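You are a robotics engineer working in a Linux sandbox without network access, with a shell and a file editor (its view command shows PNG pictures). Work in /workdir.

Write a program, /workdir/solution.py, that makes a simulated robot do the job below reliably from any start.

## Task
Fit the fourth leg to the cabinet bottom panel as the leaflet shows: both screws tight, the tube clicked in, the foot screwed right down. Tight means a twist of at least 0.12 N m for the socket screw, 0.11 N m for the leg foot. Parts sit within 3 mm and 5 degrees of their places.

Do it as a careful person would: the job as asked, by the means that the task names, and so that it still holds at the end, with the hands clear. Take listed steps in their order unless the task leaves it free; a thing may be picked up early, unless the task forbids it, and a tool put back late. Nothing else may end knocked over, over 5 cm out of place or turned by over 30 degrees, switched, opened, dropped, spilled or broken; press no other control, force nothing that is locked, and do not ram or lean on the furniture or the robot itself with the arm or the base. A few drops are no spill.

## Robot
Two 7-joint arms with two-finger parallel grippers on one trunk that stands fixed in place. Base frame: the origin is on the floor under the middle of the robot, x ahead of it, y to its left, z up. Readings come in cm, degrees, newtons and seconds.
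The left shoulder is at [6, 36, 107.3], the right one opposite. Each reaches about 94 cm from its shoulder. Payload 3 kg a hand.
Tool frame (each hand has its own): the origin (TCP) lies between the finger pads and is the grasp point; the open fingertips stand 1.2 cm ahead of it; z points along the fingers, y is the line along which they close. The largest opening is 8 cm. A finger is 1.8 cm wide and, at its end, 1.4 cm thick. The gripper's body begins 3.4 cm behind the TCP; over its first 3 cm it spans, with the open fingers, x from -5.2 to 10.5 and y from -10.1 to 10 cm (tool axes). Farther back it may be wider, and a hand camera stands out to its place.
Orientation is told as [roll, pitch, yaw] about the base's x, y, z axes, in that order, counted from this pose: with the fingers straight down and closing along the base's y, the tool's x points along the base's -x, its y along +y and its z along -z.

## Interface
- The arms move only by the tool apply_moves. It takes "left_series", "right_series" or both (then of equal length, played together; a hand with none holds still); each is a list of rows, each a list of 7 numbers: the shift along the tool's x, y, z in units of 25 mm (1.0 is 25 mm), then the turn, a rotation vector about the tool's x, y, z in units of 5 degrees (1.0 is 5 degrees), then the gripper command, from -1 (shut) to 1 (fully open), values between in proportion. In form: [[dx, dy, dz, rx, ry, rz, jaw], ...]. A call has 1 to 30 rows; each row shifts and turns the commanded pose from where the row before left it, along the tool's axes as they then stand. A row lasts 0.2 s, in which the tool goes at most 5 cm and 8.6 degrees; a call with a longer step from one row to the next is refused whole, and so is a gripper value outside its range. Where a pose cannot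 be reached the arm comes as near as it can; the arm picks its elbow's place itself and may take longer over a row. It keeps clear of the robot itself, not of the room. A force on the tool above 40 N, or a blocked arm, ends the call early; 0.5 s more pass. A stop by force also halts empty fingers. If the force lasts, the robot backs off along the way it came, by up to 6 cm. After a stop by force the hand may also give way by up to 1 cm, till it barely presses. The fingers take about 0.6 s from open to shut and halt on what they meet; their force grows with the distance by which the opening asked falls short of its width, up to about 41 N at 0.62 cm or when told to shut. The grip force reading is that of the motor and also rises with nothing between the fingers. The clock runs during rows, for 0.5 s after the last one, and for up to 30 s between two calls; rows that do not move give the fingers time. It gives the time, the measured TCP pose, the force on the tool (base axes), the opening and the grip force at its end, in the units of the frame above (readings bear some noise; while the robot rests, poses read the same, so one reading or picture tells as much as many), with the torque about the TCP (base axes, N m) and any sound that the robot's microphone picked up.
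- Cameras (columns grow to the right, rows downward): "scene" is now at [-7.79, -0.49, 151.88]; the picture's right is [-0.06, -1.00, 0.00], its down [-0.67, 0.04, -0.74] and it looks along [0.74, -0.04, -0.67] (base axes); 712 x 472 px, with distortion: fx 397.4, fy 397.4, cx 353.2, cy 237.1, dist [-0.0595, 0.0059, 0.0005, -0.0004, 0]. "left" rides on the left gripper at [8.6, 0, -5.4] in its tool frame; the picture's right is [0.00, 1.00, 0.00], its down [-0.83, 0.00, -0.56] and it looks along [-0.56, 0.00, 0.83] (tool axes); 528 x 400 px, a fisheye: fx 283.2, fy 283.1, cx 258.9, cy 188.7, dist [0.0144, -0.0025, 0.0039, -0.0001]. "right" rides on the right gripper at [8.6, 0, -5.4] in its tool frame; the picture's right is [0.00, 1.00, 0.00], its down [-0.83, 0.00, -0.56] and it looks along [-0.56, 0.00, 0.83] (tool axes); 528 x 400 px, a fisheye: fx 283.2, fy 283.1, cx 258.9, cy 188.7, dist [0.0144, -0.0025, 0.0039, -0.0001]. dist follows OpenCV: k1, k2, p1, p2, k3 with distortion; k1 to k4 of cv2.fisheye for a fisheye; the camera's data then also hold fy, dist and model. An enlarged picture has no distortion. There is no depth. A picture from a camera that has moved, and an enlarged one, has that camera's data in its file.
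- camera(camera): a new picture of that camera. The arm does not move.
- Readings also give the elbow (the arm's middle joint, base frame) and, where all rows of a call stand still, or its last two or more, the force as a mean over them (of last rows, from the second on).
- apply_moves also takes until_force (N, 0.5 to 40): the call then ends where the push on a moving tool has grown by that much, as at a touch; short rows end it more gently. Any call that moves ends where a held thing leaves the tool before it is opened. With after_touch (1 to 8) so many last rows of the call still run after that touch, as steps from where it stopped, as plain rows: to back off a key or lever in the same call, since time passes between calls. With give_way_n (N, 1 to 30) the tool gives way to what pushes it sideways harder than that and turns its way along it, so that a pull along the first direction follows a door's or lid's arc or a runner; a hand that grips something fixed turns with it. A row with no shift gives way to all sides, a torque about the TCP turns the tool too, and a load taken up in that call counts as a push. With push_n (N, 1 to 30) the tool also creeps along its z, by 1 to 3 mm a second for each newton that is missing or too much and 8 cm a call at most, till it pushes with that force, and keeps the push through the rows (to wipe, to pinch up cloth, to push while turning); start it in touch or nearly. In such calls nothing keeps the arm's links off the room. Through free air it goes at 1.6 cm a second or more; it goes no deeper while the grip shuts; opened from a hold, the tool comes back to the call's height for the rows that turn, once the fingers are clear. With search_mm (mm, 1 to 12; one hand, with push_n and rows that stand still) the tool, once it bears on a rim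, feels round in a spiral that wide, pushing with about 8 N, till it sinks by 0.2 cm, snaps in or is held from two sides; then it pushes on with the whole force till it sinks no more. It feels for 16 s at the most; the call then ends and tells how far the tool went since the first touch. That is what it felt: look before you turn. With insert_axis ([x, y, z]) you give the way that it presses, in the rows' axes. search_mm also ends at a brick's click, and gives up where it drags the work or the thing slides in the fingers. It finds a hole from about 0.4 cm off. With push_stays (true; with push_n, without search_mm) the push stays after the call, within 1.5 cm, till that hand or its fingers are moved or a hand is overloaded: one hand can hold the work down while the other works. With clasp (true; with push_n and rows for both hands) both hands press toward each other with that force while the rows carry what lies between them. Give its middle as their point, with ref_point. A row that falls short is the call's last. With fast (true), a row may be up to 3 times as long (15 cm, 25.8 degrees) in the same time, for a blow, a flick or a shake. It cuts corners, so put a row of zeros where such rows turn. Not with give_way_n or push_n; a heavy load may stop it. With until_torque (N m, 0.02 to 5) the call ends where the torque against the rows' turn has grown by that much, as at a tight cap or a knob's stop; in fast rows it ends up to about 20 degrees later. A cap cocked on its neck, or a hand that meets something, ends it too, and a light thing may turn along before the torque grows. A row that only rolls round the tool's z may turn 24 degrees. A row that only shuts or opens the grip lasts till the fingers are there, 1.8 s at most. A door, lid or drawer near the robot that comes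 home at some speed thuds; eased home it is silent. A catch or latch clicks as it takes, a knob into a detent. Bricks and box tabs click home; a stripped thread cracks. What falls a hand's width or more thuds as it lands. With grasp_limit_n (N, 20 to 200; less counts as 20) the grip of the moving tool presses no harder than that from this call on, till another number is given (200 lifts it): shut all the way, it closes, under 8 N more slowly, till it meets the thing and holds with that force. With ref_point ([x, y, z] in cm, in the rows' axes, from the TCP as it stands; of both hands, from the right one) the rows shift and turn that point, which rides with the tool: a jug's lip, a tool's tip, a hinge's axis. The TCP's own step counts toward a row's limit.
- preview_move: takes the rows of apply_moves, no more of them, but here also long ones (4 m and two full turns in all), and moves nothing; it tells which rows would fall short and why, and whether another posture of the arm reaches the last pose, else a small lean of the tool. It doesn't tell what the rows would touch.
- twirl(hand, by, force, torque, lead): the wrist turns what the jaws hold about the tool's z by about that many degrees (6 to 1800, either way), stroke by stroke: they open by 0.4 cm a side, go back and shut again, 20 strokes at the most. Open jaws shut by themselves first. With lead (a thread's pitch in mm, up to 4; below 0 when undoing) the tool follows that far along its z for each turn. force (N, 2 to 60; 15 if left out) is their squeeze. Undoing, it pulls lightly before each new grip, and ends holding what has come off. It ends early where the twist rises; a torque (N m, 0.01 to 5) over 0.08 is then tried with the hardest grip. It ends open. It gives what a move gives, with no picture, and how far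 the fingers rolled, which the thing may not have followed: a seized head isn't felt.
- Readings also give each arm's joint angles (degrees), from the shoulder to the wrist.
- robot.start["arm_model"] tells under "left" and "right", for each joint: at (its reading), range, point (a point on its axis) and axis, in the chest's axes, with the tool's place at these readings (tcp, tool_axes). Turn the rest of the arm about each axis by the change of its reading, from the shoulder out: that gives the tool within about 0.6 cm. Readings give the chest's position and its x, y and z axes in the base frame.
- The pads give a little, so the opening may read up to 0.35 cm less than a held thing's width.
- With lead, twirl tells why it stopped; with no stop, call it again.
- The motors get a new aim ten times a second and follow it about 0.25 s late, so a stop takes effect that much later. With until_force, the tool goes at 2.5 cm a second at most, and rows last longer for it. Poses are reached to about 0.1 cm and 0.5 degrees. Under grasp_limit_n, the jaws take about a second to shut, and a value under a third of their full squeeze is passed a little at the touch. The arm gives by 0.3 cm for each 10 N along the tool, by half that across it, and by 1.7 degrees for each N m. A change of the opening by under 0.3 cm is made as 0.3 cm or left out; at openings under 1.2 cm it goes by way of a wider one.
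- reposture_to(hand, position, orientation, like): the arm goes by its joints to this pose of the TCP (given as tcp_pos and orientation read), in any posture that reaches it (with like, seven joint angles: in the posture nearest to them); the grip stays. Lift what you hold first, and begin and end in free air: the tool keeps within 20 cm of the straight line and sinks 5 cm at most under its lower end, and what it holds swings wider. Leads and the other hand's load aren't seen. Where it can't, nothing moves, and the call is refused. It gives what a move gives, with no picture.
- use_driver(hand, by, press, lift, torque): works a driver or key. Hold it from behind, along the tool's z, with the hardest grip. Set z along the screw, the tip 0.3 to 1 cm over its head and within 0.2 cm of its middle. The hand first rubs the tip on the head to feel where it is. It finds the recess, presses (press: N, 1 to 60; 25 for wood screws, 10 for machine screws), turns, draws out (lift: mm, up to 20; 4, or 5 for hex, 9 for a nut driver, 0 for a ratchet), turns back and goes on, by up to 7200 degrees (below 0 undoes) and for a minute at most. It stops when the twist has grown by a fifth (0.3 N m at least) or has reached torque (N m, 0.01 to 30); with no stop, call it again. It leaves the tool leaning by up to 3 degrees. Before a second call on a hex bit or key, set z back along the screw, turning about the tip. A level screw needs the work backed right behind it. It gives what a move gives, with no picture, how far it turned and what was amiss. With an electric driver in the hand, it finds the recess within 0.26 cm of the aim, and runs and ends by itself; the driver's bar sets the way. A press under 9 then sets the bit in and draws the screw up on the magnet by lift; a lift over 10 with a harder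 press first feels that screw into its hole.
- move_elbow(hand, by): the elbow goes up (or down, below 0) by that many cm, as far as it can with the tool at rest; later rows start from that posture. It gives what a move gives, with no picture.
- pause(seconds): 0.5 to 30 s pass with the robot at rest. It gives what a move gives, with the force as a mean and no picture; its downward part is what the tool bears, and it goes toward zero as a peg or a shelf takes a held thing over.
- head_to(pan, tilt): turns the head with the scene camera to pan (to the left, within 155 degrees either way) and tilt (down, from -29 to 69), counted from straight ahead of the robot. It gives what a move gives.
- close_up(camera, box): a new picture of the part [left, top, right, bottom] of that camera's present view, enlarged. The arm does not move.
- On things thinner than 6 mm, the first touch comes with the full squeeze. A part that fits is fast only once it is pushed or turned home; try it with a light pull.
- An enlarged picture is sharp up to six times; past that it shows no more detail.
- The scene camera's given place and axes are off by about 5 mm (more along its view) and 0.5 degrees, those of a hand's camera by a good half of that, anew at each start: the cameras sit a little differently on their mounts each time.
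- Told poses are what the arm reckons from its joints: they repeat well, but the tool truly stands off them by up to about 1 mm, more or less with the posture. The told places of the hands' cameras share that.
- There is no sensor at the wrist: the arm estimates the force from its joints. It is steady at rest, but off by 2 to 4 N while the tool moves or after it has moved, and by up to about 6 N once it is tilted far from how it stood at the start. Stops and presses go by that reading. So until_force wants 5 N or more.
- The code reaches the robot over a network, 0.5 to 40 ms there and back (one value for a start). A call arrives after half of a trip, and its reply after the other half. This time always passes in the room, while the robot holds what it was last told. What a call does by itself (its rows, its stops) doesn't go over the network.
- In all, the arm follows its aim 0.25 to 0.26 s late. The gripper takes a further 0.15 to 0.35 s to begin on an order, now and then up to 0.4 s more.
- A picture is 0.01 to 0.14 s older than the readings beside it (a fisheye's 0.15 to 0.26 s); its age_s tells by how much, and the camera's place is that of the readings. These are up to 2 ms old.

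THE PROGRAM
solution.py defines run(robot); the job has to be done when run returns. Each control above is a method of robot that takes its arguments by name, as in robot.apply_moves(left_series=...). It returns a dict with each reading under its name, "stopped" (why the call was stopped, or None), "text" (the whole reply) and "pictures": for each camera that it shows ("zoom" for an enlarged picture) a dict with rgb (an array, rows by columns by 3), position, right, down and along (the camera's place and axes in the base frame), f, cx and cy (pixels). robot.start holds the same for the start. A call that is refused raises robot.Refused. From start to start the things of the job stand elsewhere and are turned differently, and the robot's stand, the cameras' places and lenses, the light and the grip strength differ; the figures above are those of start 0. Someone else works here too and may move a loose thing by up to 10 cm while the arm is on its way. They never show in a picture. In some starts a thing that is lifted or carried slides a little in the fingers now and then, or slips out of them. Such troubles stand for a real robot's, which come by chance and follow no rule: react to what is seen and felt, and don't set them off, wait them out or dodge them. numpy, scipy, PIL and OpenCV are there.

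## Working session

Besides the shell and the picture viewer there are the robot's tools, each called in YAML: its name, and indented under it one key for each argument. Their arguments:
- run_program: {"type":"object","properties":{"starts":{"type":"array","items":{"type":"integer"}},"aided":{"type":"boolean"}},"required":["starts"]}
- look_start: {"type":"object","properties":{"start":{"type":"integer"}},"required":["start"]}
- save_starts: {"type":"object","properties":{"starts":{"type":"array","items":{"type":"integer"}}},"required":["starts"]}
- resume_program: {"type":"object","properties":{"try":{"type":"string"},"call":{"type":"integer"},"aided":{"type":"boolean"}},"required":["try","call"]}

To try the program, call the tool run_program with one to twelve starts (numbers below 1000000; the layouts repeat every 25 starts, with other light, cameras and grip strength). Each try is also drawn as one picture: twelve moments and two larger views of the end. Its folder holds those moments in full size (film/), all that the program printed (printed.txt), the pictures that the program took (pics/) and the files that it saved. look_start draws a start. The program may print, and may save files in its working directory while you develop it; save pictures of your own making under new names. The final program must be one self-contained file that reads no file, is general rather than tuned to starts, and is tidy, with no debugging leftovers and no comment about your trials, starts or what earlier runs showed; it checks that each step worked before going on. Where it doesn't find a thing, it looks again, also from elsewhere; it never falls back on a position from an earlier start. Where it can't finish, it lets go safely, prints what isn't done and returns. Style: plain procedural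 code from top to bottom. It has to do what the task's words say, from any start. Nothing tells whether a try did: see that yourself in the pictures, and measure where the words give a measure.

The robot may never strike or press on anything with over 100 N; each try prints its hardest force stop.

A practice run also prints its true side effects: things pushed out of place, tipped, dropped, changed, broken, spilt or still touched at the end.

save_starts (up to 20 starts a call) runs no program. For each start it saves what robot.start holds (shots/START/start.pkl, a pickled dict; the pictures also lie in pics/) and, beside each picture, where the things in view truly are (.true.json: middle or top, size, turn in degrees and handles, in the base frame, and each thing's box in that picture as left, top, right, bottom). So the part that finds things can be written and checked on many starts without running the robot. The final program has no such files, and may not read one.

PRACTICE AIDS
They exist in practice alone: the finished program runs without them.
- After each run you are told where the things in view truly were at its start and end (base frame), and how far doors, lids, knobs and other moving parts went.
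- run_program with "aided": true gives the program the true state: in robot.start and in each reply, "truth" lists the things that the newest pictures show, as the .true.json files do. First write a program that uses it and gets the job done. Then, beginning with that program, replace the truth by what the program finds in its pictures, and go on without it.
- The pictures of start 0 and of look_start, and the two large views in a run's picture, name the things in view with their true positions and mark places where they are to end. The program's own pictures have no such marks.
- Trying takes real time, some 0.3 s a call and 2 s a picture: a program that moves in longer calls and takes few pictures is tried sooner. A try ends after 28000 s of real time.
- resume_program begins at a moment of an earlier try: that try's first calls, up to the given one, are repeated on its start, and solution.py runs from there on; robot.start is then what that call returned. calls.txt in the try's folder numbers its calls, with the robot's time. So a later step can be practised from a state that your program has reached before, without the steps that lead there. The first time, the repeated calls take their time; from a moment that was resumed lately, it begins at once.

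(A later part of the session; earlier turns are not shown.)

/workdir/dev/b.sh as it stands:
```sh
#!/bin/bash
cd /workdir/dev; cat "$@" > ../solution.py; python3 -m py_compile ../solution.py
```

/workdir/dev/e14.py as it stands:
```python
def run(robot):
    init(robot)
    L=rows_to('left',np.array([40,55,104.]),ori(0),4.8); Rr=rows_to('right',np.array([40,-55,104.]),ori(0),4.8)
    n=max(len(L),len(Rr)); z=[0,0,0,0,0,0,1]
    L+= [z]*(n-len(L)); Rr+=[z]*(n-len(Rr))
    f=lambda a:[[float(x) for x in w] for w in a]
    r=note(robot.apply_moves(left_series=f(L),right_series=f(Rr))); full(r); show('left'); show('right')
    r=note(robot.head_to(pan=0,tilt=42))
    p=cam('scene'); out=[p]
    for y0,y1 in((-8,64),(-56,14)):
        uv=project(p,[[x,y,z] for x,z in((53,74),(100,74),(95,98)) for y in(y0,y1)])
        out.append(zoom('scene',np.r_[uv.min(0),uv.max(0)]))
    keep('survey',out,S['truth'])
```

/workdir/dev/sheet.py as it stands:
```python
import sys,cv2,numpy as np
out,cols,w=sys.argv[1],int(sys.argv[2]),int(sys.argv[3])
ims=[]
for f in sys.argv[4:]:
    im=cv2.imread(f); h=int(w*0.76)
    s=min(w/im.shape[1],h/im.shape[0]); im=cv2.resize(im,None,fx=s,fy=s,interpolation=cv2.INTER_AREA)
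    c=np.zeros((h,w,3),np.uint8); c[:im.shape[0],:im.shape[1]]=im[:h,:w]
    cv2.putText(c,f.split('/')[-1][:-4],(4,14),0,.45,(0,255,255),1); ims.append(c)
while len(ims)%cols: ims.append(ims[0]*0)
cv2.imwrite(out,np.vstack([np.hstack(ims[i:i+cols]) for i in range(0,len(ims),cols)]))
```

run_program:
  starts: [25,26,27,28,29,30,31,32,33,34,35,36]
  aided: true

```text
start 25: the program ran to its end; ended at 4 s after 5 calls; force stops 0; side effects: none; picture: runs/021_start25/film.png
truly, at the start (base frame, cm): cabinet bottom panel middle [84.4, 20.8, 80.1], turned -82.0 degrees; leg socket middle [64.5, -19.5, 77.8], turned -91.0 degrees; socket screw middle [73.1, -15.9, 77.2], turned 121.0 degrees; socket screw middle [75.7, -20.2, 77.2], turned 121.0 degrees; leg tube middle [88.7, -39.9, 75.7], turned 27.0 degrees; leg foot middle [64.3, -39.0, 75.9], turned -167.0 degrees; cross screwdriver middle [63.6, 10.7, 75.5], turned -87.0 degrees
truly, at the end (base frame, cm): cabinet bottom panel middle [84.4, 20.8, 80.1], turned -82.0 degrees; leg socket middle [64.5, -19.5, 77.8], turned -91.0 degrees; socket screw middle [73.1, -15.9, 77.2], turned 121.0 degrees; socket screw middle [75.7, -20.2, 77.2], turned 121.0 degrees; leg tube middle [88.7, -39.9, 75.7], turned 27.0 degrees; leg foot middle [64.3, -39.0, 75.9], turned -167.0 degrees
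{'stopped': None, 'time_s': 2.9}
 left [40.09, 54.96, 104.06] [0.0, 0.0, 0.0] F [-0.6, 0.0, 0.6] M [-0.1, -0.2, -0.07] w 7.99 0.1 q [-6.4, -27.6, -21.9, 149.4, -11.9, 57.1, -19.5]
 right [39.99, -55.08, 104.0] [0.0, 0.0, 0.0] F [-0.1, -0.6, 1.6] M [0.06, 0.12, -0.01] w 7.99 0.0 q [-37.1, -25.9, 7.6, 149.7, 4.0, 56.1, -32.6]

start 26: the program ran to its end; ended at 4 s after 5 calls; force stops 0; side effects: none; picture: runs/021_start26/film.png
truly, at the start (base frame, cm): cabinet bottom panel middle [80.4, 17.1, 80.1], turned -91.0 degrees; leg socket middle [66.2, -14.6, 77.8], turned -95.0 degrees; socket screw middle [78.2, -16.0, 77.2], turned 65.0 degrees; socket screw middle [76.2, -20.5, 77.2], turned 65.0 degrees; leg tube middle [90.0, -36.8, 75.7], turned 115.0 degrees; leg foot middle [75.0, -36.9, 76.0], turned -101.0 degrees; cross screwdriver middle [59.4, 25.7, 75.5], turned -85.0 degrees
truly, at the end (base frame, cm): cabinet bottom panel middle [80.4, 17.1, 80.1], turned -91.0 degrees; leg socket middle [66.2, -14.6, 77.8], turned -95.0 degrees; socket screw middle [78.2, -16.0, 77.2], turned 65.0 degrees; socket screw middle [76.2, -20.5, 77.2], turned 65.0 degrees; leg tube middle [90.0, -36.8, 75.7], turned 115.0 degrees; leg foot middle [75.0, -36.9, 76.0], turned -101.0 degrees; cross screwdriver middle [59.4, 25.7, 75.5], turned -85.0 degrees
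{'stopped': None, 'time_s': 2.5}
 left [39.98, 55.06, 104.0] [0.0, -0.1, 0.0] F [0.7, -2.0, 1.9] M [0.22, -0.14, -0.14] w 8.0 0.1 q [-7.6, -27.5, -21.0, 149.5, -11.3, 56.9, -20.2]
 right [39.98, -54.98, 104.03] [0.0, -0.1, 0.0] F [-0.2, 2.0, -0.8] M [-0.28, -0.02, 0.07] w 8.0 0.1 q [-39.6, -26.2, 10.1, 149.8, 5.3, 56.1, -33.5]

start 27: the program ran to its end; ended at 3 s after 5 calls; force stops 0; side effects: none; picture: runs/021_start27/film.png
truly, at the start (base frame, cm): cabinet bottom panel middle [84.5, 25.4, 80.1], turned 92.0 degrees; leg socket middle [70.3, -22.9, 77.8], turned -91.0 degrees; socket screw middle [70.2, -6.0, 77.2], turned 75.0 degrees; socket screw middle [68.9, -10.8, 77.2], turned 75.0 degrees; leg tube middle [79.9, -19.9, 75.7], turned -36.0 degrees; leg foot middle [61.9, -32.6, 76.0], turned -15.0 degrees; electric cross screwdriver middle [89.4, -24.0, 89.9], turned -90.0 degrees; leg parts block middle [70.2, -28.9, 75.5], turned -91.0 degrees; way bar (green end pushed in: it drives in; red: o middle [88.9, -24.0, 84.8], slid to 0.5 (shut -0.5, open 0.5); screw block middle [69.5, -8.4, 75.5], turned -105.0 degrees; electric cross screwdriver shaft middle [89.5, -24.0, 79.5], turned to 0.0 degrees (shut 0.0, open 360.0); tool block middle [89.5, -24.0, 77.5], turned -90.0 degrees; cross screwdriver middle [63.5, 11.4, 75.5], turned -99.0 degrees
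truly, at the end (base frame, cm): cabinet bottom panel middle [84.5, 25.4, 80.1], turned 92.0 degrees; leg socket middle [70.3, -22.9, 77.8], turned -91.0 degrees; socket screw middle [70.2, -6.0, 77.2], turned 75.0 degrees; socket screw middle [68.9, -10.8, 77.2], turned 75.0 degrees; leg tube middle [79.9, -19.9, 75.7], turned -36.0 degrees; leg foot middle [61.9, -32.6, 76.0], turned -15.0 degrees
truly, parts that move: way bar (green end pushed in: it drives in; red: o slides from -5 (shut) to 5 (open) mm: 5 at the start, 5 to 5 on the way, 5 at the end; electric cross screwdriver shaft turns from 0 (shut) to 360 (open) degrees: 0 at the start, 0 to 0 on the way, 0 at the end
{'stopped': None, 'time_s': 2.4}
 left [40.04, 55.04, 104.01] [0.0, 0.1, 0.1] F [-0.5, 0.6, 0.5] M [0.03, -0.17, 0.09] w 8.01 0.0 q [-11.3, -26.8, -17.3, 149.5, -9.3, 56.7, -21.6]
 right [39.93, -55.01, 104.09] [0.2, -0.1, 0.1] F [-0.2, -0.1, 0.2] M [0.12, 0.27, 0.17] w 8.01 0.1 q [-10.6, -27.2, -18.2, 149.6, -9.5, 56.8, -21.7]

start 28: the program ran to its end; ended at 4 s after 5 calls; force stops 0; side effects: none; picture: runs/021_start28/film.png
truly, at the start (base frame, cm): cabinet bottom panel middle [84.3, 28.1, 80.1], turned -79.0 degrees; leg socket middle [68.2, -6.1, 77.8], turned -88.0 degrees; socket screw middle [77.8, -2.6, 77.2], turned 81.0 degrees; leg tube middle [76.7, -30.9, 75.7], turned 144.0 degrees; leg foot middle [59.1, -22.8, 76.0], turned -114.0 degrees; cross screwdriver middle [61.1, 25.4, 75.5], turned -99.0 degrees; leg parts block middle [68.4, -12.1, 75.5], turned -88.0 degrees; electric cross screwdriver middle [89.4, -14.0, 89.9], turned -90.0 degrees
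truly, at the end (base frame, cm): cabinet bottom panel middle [84.3, 28.1, 80.1], turned -79.0 degrees; leg socket middle [68.2, -6.1, 77.8], turned -88.0 degrees; socket screw middle [78.6, 2.3, 77.2], turned 81.0 degrees; socket screw middle [77.8, -2.6, 77.2], turned 81.0 degrees; leg tube middle [76.7, -30.9, 75.7], turned 144.0 degrees; leg foot middle [59.1, -22.8, 76.0], turned -114.0 degrees
{'stopped': None, 'time_s': 2.4}
 left [39.94, 55.01, 103.99] [0.0, 0.0, 0.0] F [1.2, 0.2, 0.3] M [0.0, 0.0, 0.07] w 8.0 0.0 q [-9.5, -27.3, -19.1, 149.7, -10.4, 56.7, -20.9]
 right [39.86, -54.95, 103.94] [0.3, -0.1, 0.1] F [-0.1, 0.8, -0.1] M [0.12, -0.02, 0.06] w 8.0 0.0 q [-3.3, -28.5, -25.2, 149.7, -13.6, 57.3, -18.4]

start 29: the program ran to its end; ended at 4 s after 5 calls; force stops 0; side effects: none; picture: runs/021_start29/film.png
truly, at the start (base frame, cm): cabinet bottom panel middle [84.6, 28.5, 80.1], turned -83.0 degrees; leg socket middle [68.3, -10.3, 77.8], turned -89.0 degrees; socket screw middle [77.4, -0.2, 77.2], turned 87.0 degrees; socket screw middle [77.2, -5.2, 77.2], turned 87.0 degrees; leg tube middle [85.7, -25.8, 75.7], turned -127.0 degrees; leg foot middle [59.5, -24.4, 76.0], turned -19.0 degrees; leg parts block middle [68.4, -16.3, 75.5], turned -89.0 degrees; cross screwdriver middle [62.1, 17.7, 75.5], turned -84.0 degrees; screw block middle [77.3, -2.7, 75.5], turned -93.0 degrees; electric cross screwdriver middle [89.4, -14.0, 89.9], turned -90.0 degrees; way bar (green end pushed in: it drives in; red: o middle [88.9, -14.0, 84.8], slid to 0.5 (shut -0.5, open 0.5); electric cross screwdriver shaft middle [89.5, -14.0, 79.5], turned to 0.0 degrees (shut 0.0, open 360.0)
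truly, at the end (base frame, cm): cabinet bottom panel middle [84.6, 28.5, 80.1], turned -83.0 degrees; leg socket middle [68.3, -10.3, 77.8], turned -89.0 degrees; socket screw middle [77.4, -0.2, 77.2], turned 87.0 degrees; socket screw middle [77.2, -5.2, 77.2], turned 87.0 degrees; leg tube middle [85.7, -25.8, 75.7], turned -127.0 degrees; leg foot middle [59.5, -24.4, 76.0], turned -19.0 degrees
truly, parts that move: way bar (green end pushed in: it drives in; red: o slides from -5 (shut) to 5 (open) mm: 5 at the start, 5 to 5 on the way, 5 at the end; electric cross screwdriver shaft turns from 0 (shut) to 360 (open) degrees: 0 at the start, 0 to 0 on the way, 0 at the end
{'stopped': None, 'time_s': 2.4}
 left [39.95, 55.0, 104.03] [0.0, 0.1, 0.0] F [0.8, -0.3, -1.9] M [-0.1, 0.06, 0.06] w 7.99 0.0 q [-14.8, -26.6, -13.9, 149.7, -7.4, 56.5, -23.3]
 right [39.99, -54.93, 104.0] [0.2, -0.1, 0.1] F [0.7, 0.0, -0.4] M [0.11, 0.1, 0.07] w 7.99 0.0 q [-5.0, -28.0, -23.5, 149.5, -12.6, 57.1, -19.1]

start 30: the program ran to its end; ended at 4 s after 5 calls; force stops 0; side effects: none; picture: runs/021_start30/film.png
truly, at the start (base frame, cm): cabinet bottom panel middle [83.3, 30.8, 80.1], turned -93.0 degrees; leg socket middle [68.1, -5.9, 77.8], turned -98.0 degrees; socket screw middle [76.9, -4.9, 77.2], turned 116.0 degrees; socket screw middle [79.0, -9.4, 77.2], turned 116.0 degrees; leg tube middle [80.1, -23.0, 75.7], turned 156.0 degrees; leg foot middle [67.6, -26.8, 76.0], turned 48.0 degrees; cross screwdriver middle [62.7, 31.5, 75.5], turned -95.0 degrees
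truly, at the end (base frame, cm): cabinet bottom panel middle [83.3, 30.8, 80.1], turned -93.0 degrees; leg socket middle [68.1, -5.9, 77.8], turned -98.0 degrees; socket screw middle [76.9, -4.9, 77.2], turned 116.0 degrees; socket screw middle [79.0, -9.4, 77.2], turned 116.0 degrees; leg tube middle [80.1, -23.0, 75.7], turned 156.0 degrees; leg foot middle [67.6, -26.8, 76.0], turned 48.0 degrees; cross screwdriver middle [62.7, 31.5, 75.5], turned -95.0 degrees
{'stopped': None, 'time_s': 2.9}
 left [40.11, 54.92, 103.98] [0.0, 0.0, 0.0] F [0.3, -0.3, 1.3] M [0.12, -0.04, 0.06] w 7.99 0.1 q [-8.1, -27.2, -20.3, 149.5, -10.9, 56.8, -20.2]
 right [39.93, -55.03, 103.98] [0.0, 0.0, 0.0] F [-0.2, 0.2, -0.5] M [0.16, -0.07, 0.04] w 7.99 0.1 q [-31.4, -25.8, 2.1, 149.9, 1.1, 56.0, -30.2]

start 31: the program ran to its end; ended at 4 s after 5 calls; force stops 0; side effects: none; picture: runs/021_start31/film.png
truly, at the start (base frame, cm): cabinet bottom panel middle [82.7, 27.8, 80.1], turned -93.0 degrees; leg socket middle [67.7, -5.8, 77.8], turned -86.0 degrees; socket screw middle [78.1, 0.7, 77.2], turned 78.0 degrees; socket screw middle [77.1, -4.2, 77.2], turned 78.0 degrees; leg tube middle [81.3, -19.5, 75.7], turned -110.0 degrees; leg foot middle [60.0, -18.1, 76.0], turned -94.0 degrees; leg parts block middle [68.1, -11.8, 75.5], turned -86.0 degrees; electric cross screwdriver middle [89.4, -9.0, 89.9], turned -90.0 degrees; way bar (green end pushed in: it drives in; red: o middle [88.9, -9.0, 84.8], slid to 0.5 (shut -0.5, open 0.5); cross screwdriver middle [60.8, 42.8, 75.5], turned -101.0 degrees; screw block middle [77.6, -1.8, 75.5], turned -102.0 degrees; electric cross screwdriver shaft middle [89.5, -9.0, 79.5], turned to 0.0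 degrees (shut 0.0, open 360.0); tool block middle [89.5, -9.0, 77.5], turned -90.0 degrees
truly, at the end (base frame, cm): cabinet bottom panel middle [82.7, 27.8, 80.1], turned -93.0 degrees; leg socket middle [67.7, -5.8, 77.8], turned -86.0 degrees; socket screw middle [78.1, 0.7, 77.2], turned 78.0 degrees; socket screw middle [77.1, -4.2, 77.2], turned 78.0 degrees; leg tube middle [81.3, -19.5, 75.7], turned -110.0 degrees; leg foot middle [60.0, -18.1, 76.0], turned -94.0 degrees; cross screwdriver middle [60.8, 42.8, 75.5], turned -101.0 degrees
truly, parts that move: way bar (green end pushed in: it drives in; red: o slides from -5 (shut) to 5 (open) mm: 5 at the start, 5 to 5 on the way, 5 at the end; electric cross screwdriver shaft turns from 0 (shut) to 360 (open) degrees: 0 at the start, 0 to 0 on the way, 0 at the end
{'stopped': None, 'time_s': 3.1}
 left [39.96, 54.97, 104.02] [0.1, 0.2, -0.1] F [-0.8, 0.2, -0.4] M [-0.23, -0.06, -0.02] w 8.01 0.0 q [-10.5, -27.1, -18.0, 149.6, -9.9, 56.9, -21.3]
 right [40.06, -54.95, 104.0] [0.0, 0.0, 0.0] F [-0.8, -1.6, -0.3] M [0.13, -0.11, -0.04] w 8.01 0.0 q [-9.6, -27.1, -18.9, 149.5, -10.1, 56.7, -20.9]

start 32: the program ran to its end; ended at 5 s after 5 calls; force stops 0; side effects: none; picture: runs/021_start32/film.png
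truly, at the start (base frame, cm): cabinet bottom panel middle [83.2, 34.4, 80.1], turned -94.0 degrees; leg socket middle [64.3, 2.2, 77.8], turned -75.0 degrees; socket screw middle [80.8, 6.7, 77.2], turned 66.0 degrees; socket screw middle [78.8, 2.1, 77.2], turned 66.0 degrees; leg tube middle [80.6, -8.1, 75.7], turned -63.0 degrees; leg foot middle [65.7, -18.0, 75.8], turned 180.0 degrees; electric cross screwdriver middle [89.4, -4.0, 89.9], turned -90.0 degrees; leg parts block middle [65.8, -3.6, 75.5], turned -75.0 degrees; cross screwdriver middle [62.2, 43.6, 75.5], turned -81.0 degrees; way bar (green end pushed in: it drives in; red: o middle [88.9, -4.0, 84.8], slid to 0.5 (shut -0.5, open 0.5); screw block middle [79.8, 4.4, 75.5], turned -114.0 degrees; tool block middle [89.5, -4.0, 77.5], turned -90.0 degrees
truly, at the end (base frame, cm): cabinet bottom panel middle [83.2, 34.4, 80.1], turned -94.0 degrees; leg socket middle [64.3, 2.2, 77.8], turned -75.0 degrees; socket screw middle [80.8, 6.7, 77.2], turned 66.0 degrees; socket screw middle [78.8, 2.1, 77.2], turned 66.0 degrees; leg tube middle [80.6, -8.1, 75.7], turned -63.0 degrees; leg foot middle [65.7, -18.0, 75.8], turned 180.0 degrees; cross screwdriver middle [62.2, 43.6, 75.5], turned -81.0 degrees
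truly, parts that move: way bar (green end pushed in: it drives in; red: o slides from -5 (shut) to 5 (open) mm: 5 at the start, 5 to 5 on the way, 5 at the end
{'stopped': None, 'time_s': 3.3}
 left [40.08, 54.96, 103.99] [0.0, 0.1, 0.0] F [-0.1, 0.7, -1.0] M [-0.14, 0.03, -0.24] w 7.99 0.1 q [-11.6, -26.7, -17.0, 149.5, -9.1, 56.6, -21.8]
 right [40.03, -54.87, 104.0] [0.0, 0.0, 0.0] F [0.7, 0.4, -1.1] M [-0.12, -0.03, -0.02] w 7.99 0.0 q [-7.0, -27.6, -21.2, 149.6, -11.6, 57.0, -19.7]

start 33: the program ran to its end; ended at 4 s after 5 calls; force stops 0; side effects: none; picture: runs/021_start33/film.png
truly, at the start (base frame, cm): cabinet bottom panel middle [85.6, 28.6, 80.1], turned -86.0 degrees; leg socket middle [62.5, -2.7, 77.8], turned -73.0 degrees; leg tube middle [81.1, -19.2, 75.7], turned -68.0 degrees; leg foot middle [61.6, -26.0, 76.0], turned -26.0 degrees; leg parts block middle [64.2, -8.5, 75.5], turned -73.0 degrees; electric cross screwdriver middle [89.4, -14.0, 89.9], turned -90.0 degrees; cross screwdriver middle [64.3, 36.6, 75.5], turned -76.0 degrees; way bar (green end pushed in: it drives in; red: o middle [88.9, -14.0, 84.8], slid to 0.5 (shut -0.5, open 0.5); screw block middle [80.2, -6.0, 75.5], turned -86.0 degrees; tool block middle [89.5, -14.0, 77.5], turned -90.0 degrees
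truly, at the end (base frame, cm): cabinet bottom panel middle [85.6, 28.6, 80.1], turned -86.0 degrees; leg socket middle [62.5, -2.7, 77.8], turned -73.0 degrees; socket screw middle [80.0, -3.5, 77.2], turned 94.0 degrees; socket screw middle [80.3, -8.5, 77.2], turned 94.0 degrees; leg tube middle [81.1, -19.2, 75.7], turned -68.0 degrees; leg foot middle [61.6, -26.0, 76.0], turned -26.0 degrees; cross screwdriver middle [64.3, 36.6, 75.5], turned -76.0 degrees
truly, parts that move: way bar (green end pushed in: it drives in; red: o slides from -5 (shut) to 5 (open) mm: 5 at the start, 5 to 5 on the way, 5 at the end
{'stopped': None, 'time_s': 2.4}
 left [39.95, 55.03, 103.96] [0.2, -0.2, -0.2] F [-0.7, -0.5, -1.2] M [0.13, -0.15, 0.0] w 8.0 0.0 q [-10.1, -27.3, -18.6, 149.8, -10.3, 56.5, -21.2]
 right [39.96, -55.0, 103.99] [0.2, -0.2, 0.1] F [-1.3, -0.9, 0.1] M [0.03, -0.26, 0.04] w 8.0 0.1 q [-5.7, -27.9, -22.9, 149.6, -12.2, 57.0, -19.5]

start 34: the program ran to its end; ended at 4 s after 5 calls; force stops 0; side effects: none; picture: runs/021_start34/film.png
truly, at the start (base frame, cm): cabinet bottom panel middle [82.6, 17.6, 80.1], turned 82.0 degrees; leg socket middle [72.5, -11.8, 77.8], turned -100.0 degrees; socket screw middle [80.8, -12.5, 77.2], turned 87.0 degrees; leg tube middle [77.9, -22.0, 75.7], turned -53.0 degrees; leg foot middle [60.4, -17.6, 76.0], turned 50.0 degrees; cross screwdriver middle [61.0, 28.4, 75.5], turned -98.0 degrees; leg parts block middle [71.4, -17.7, 75.5], turned -100.0 degrees; electric cross screwdriver middle [89.4, -14.0, 89.9], turned -90.0 degrees; way bar (green end pushed in: it drives in; red: o middle [88.9, -14.0, 84.8], slid to 0.5 (shut -0.5, open 0.5); screw block middle [80.9,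 -10.0, 75.5], turned -93.0 degrees
truly, at the end (base frame, cm): cabinet bottom panel middle [82.6, 17.6, 80.1], turned 82.0 degrees; leg socket middle [72.5, -11.8, 77.8], turned -100.0 degrees; socket screw middle [81.1, -7.5, 77.2], turned 87.0 degrees; socket screw middle [80.8, -12.5, 77.2], turned 87.0 degrees; leg tube middle [77.9, -22.0, 75.7], turned -53.0 degrees; leg foot middle [60.4, -17.6, 76.0], turned 50.0 degrees; cross screwdriver middle [61.0, 28.4, 75.5], turned -98.0 degrees
truly, parts that move: way bar (green end pushed in: it drives in; red: o slides from -5 (shut) to 5 (open) mm: 5 at the start, 5 to 5 on the way, 5 at the end
{'stopped': None, 'time_s': 2.9}
 left [39.99, 54.97, 104.02] [0.0, 0.0, 0.0] F [-0.7, 2.3, 0.6] M [-0.23, -0.05, 0.06] w 8.01 0.0 q [-10.9, -27.0, -17.7, 149.6, -9.5, 56.7, -21.5]
 right [40.1, -55.02, 103.91] [0.1, -0.1, -0.1] F [-1.1, 1.7, 1.1] M [-0.16, -0.03, -0.03] w 8.01 0.0 q [-7.1, -27.4, -21.4, 149.5, -11.4, 56.7, -19.9]

start 35: the program ran to its end; ended at 4 s after 5 calls; force stops 0; side effects: none; picture: runs/021_start35/film.png
truly, at the start (base frame, cm): cabinet bottom panel middle [84.1, 32.5, 80.1], turned -88.0 degrees; leg socket middle [67.9, -5.1, 77.8], turned -95.0 degrees; socket screw middle [78.2, 0.7, 77.2], turned 82.0 degrees; socket screw middle [77.5, -4.3, 77.2], turned 82.0 degrees; leg tube middle [81.2, -27.5, 75.7], turned -17.0 degrees; leg foot middle [72.3, -15.9, 75.8], turned -34.0 degrees; leg parts block middle [67.4, -11.1, 75.5], turned -95.0 degrees; cross screwdriver middle [60.6, 26.7, 75.5], turned -87.0 degrees; electric cross screwdriver middle [89.4, -9.0, 89.9], turned -90.0 degrees; way bar (green end pushed in: it drives in; red: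 o middle [88.9, -9.0, 84.8], slid to 0.5 (shut -0.5, open 0.5); screw block middle [77.8, -1.8, 75.5], turned -98.0 degrees; electric cross screwdriver shaft middle [89.5, -9.0, 79.5], turned to 0.0 degrees (shut 0.0, open 360.0); tool block middle [89.5, -9.0, 77.5], turned -90.0 degrees
truly, at the end (base frame, cm): cabinet bottom panel middle [84.1, 32.5, 80.1], turned -88.0 degrees; leg socket middle [67.9, -5.1, 77.8], turned -95.0 degrees; socket screw middle [78.2, 0.7, 77.2], turned 82.0 degrees; socket screw middle [77.5, -4.3, 77.2], turned 82.0 degrees; leg tube middle [81.2, -27.5, 75.7], turned -17.0 degrees; leg foot middle [72.3, -15.9, 75.8], turned -34.0 degrees; cross screwdriver middle [60.6, 26.7, 75.5], turned -87.0 degrees
truly, parts that move: way bar (green end pushed in: it drives in; red: o slides from -5 (shut) to 5 (open) mm: 5 at the start, 5 to 5 on the way, 5 at the end; electric cross screwdriver shaft turns from 0 (shut) to 360 (open) degrees: 0 at the start, 0 to 0 on the way, 0 at the end
{'stopped': None, 'time_s': 2.9}
 left [40.07, 54.99, 103.92] [0.0, 0.0, 0.0] F [-0.1, -1.5, -0.5] M [0.03, -0.31, -0.05] w 7.99 0.1 q [-9.4, -27.0, -19.1, 149.5, -10.3, 56.6, -20.8]
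 right [40.07, -54.99, 103.98] [0.0, 0.0, 0.0] F [-1.3, -1.2, 0.1] M [0.1, -0.18, 0.04] w 7.99 0.1 q [-11.5, -26.7, -17.1, 149.5, -9.1, 56.6, -21.8]

start 36: the program ran to its end; ended at 4 s after 5 calls; force stops 0; side effects: none; picture: runs/021_start36/film.png
truly, at the start (base frame, cm): cabinet bottom panel middle [82.2, 23.6, 80.1], turned -85.0 degrees; leg socket middle [68.2, -12.5, 77.8], turned -102.0 degrees; socket screw middle [79.9, -6.5, 77.2], turned 72.0 degrees; socket screw middle [78.4, -11.3, 77.2], turned 72.0 degrees; leg tube middle [83.0, -27.2, 75.7], turned -94.0 degrees; leg foot middle [71.6, -29.4, 75.8], turned -23.0 degrees; leg parts block middle [67.0, -18.4, 75.5], turned -102.0 degrees; electric cross screwdriver middle [89.4, -14.0, 89.9], turned -90.0 degrees; way bar (green end pushed in: it drives in; red: o middle [88.9, -14.0, 84.8], slid to 0.5 (shut -0.5, open 0.5); screw block middle [79.1, -8.9, 75.5], turned -108.0 degrees; cross screwdriver middle [61.6, 26.5, 75.5], turned -95.0 degrees; electric cross screwdriver shaft middle [89.5, -14.0, 79.5], turned to 0.0 degrees (shut 0.0, open 360.0); tool block middle [89.5, -14.0, 77.5], turned -90.0 degrees
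truly, at the end (base frame, cm): cabinet bottom panel middle [82.2, 23.6, 80.1], turned -85.0 degrees; leg socket middle [68.2, -12.5, 77.8], turned -102.0 degrees; socket screw middle [79.9, -6.5, 77.2], turned 72.0 degrees; socket screw middle [78.4, -11.3, 77.2], turned 72.0 degrees; leg tube middle [83.0, -27.2, 75.7], turned -94.0 degrees; leg foot middle [71.6, -29.4, 75.8], turned -23.0 degrees
truly, parts that move: way bar (green end pushed in: it drives in; red: o slides from -5 (shut) to 5 (open) mm: 5 at the start, 5 to 5 on the way, 5 at the end; electric cross screwdriver shaft turns from 0 (shut) to 360 (open) degrees: 0 at the start, 0 to 0 on the way, 0 at the end
{'stopped': None, 'time_s': 2.4}
 left [39.99, 55.05, 103.97] [-0.3, -0.1, 0.0] F [0.5, -0.4, -0.7] M [-0.14, -0.13, -0.33] w 8.0 0.0 q [-10.1, -27.0, -18.7, 149.5, -9.7, 56.7, -21.5]
 right [39.91, -54.97, 103.98] [0.2, -0.2, 0.1] F [2.5, 1.3, -0.8] M [-0.23, 0.31, -0.13] w 8.0 0.1 q [-11.6, -27.1, -17.2, 149.8, -9.0, 56.5, -22.1]
```

```bash
ls /workdir/runs
```

```text
003_start0
004_start2
005_start2
006_start2
007_start2
008_start2
009_start2
010_start6
011_start6
012_start6
013_start6
014_start6
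015_start6
016_start6
017_start6
018_start6
019_start6
020_start6
021_start25
021_start26
021_start27
021_start28
021_start29
021_start30
021_start31
021_start32
021_start33
021_start34
021_start35
021_start36
```

```bash
cd /workdir; for d in runs/021*; do stat -c '%y %n' $d/pics/000_scene.png $d/film.png | cut -c12-19,36- | tr '\n' ' '; echo; done; python3 dev/sheet.py my/a.png 3 640 runs/021_start{25,27,32,33,34,36}/pics/00[3-9]_*.png; ls runs/021_start25/pics
```

```text
00:00:00 runs/021_start25/pics/000_scene.png 00:00:00 runs/021_start25/film.png 
00:00:00 runs/021_start26/pics/000_scene.png 00:00:00 runs/021_start26/film.png 
00:00:00 runs/021_start27/pics/000_scene.png 00:00:00 runs/021_start27/film.png 
00:00:00 runs/021_start28/pics/000_scene.png 00:00:00 runs/021_start28/film.png 
00:00:00 runs/021_start29/pics/000_scene.png 00:00:00 runs/021_start29/film.png 
00:00:00 runs/021_start30/pics/000_scene.png 00:00:00 runs/021_start30/film.png 
00:00:00 runs/021_start31/pics/000_scene.png 00:00:00 runs/021_start31/film.png 
00:00:00 runs/021_start32/pics/000_scene.png 00:00:00 runs/021_start32/film.png 
00:00:00 runs/021_start33/pics/000_scene.png 00:00:00 runs/021_start33/film.png 
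00:00:00 runs/021_start34/pics/000_scene.png 00:00:00 runs/021_start34/film.png 
00:00:00 runs/021_start35/pics/000_scene.png 00:00:00 runs/021_start35/film.png 
00:00:00 runs/021_start36/pics/000_scene.png 00:00:00 runs/021_start36/film.png 
000_left.json
000_left.png
000_right.json
000_right.png
000_scene.json
000_scene.png
003_scene.json
003_scene.png
004_zoom.json
004_zoom.png
005_zoom.json
005_zoom.png
```

View /workdir/my/a.png

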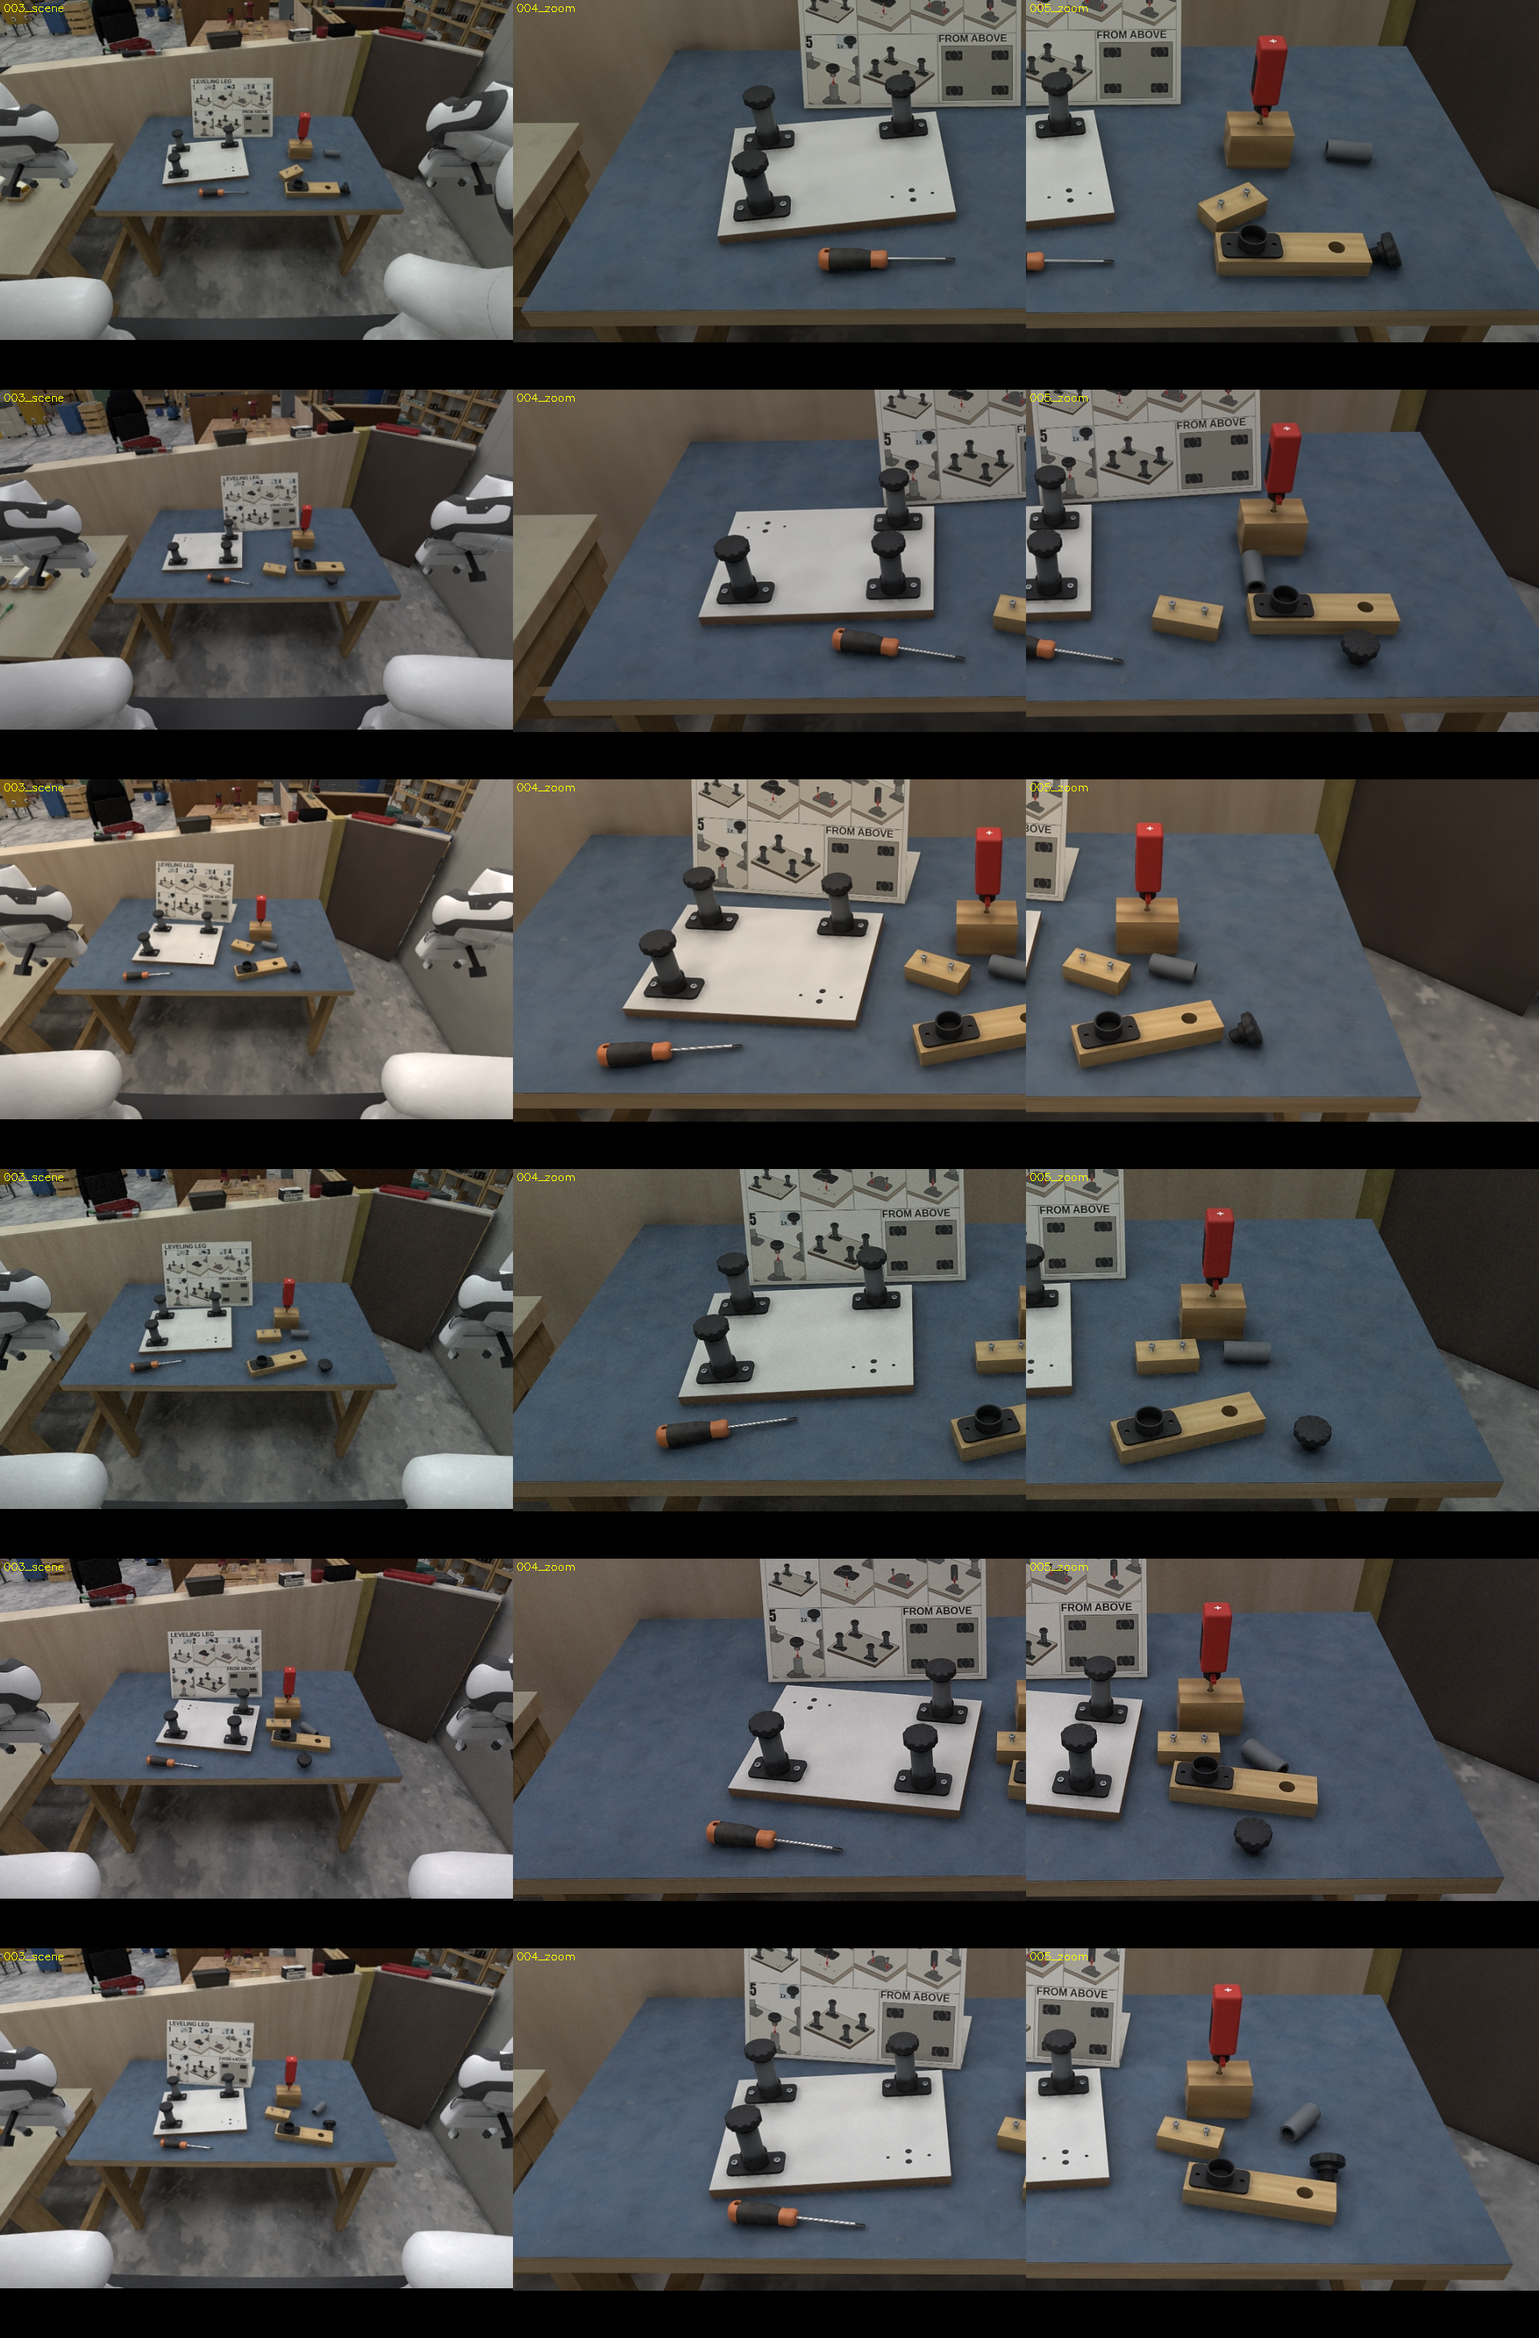

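```bash
cd /workdir; sed -i "s/; full(r); show('left'); show('right')//" dev/e14.py; cd dev; ./b.sh lib0.py e14.py
```

```text
(no output)
```

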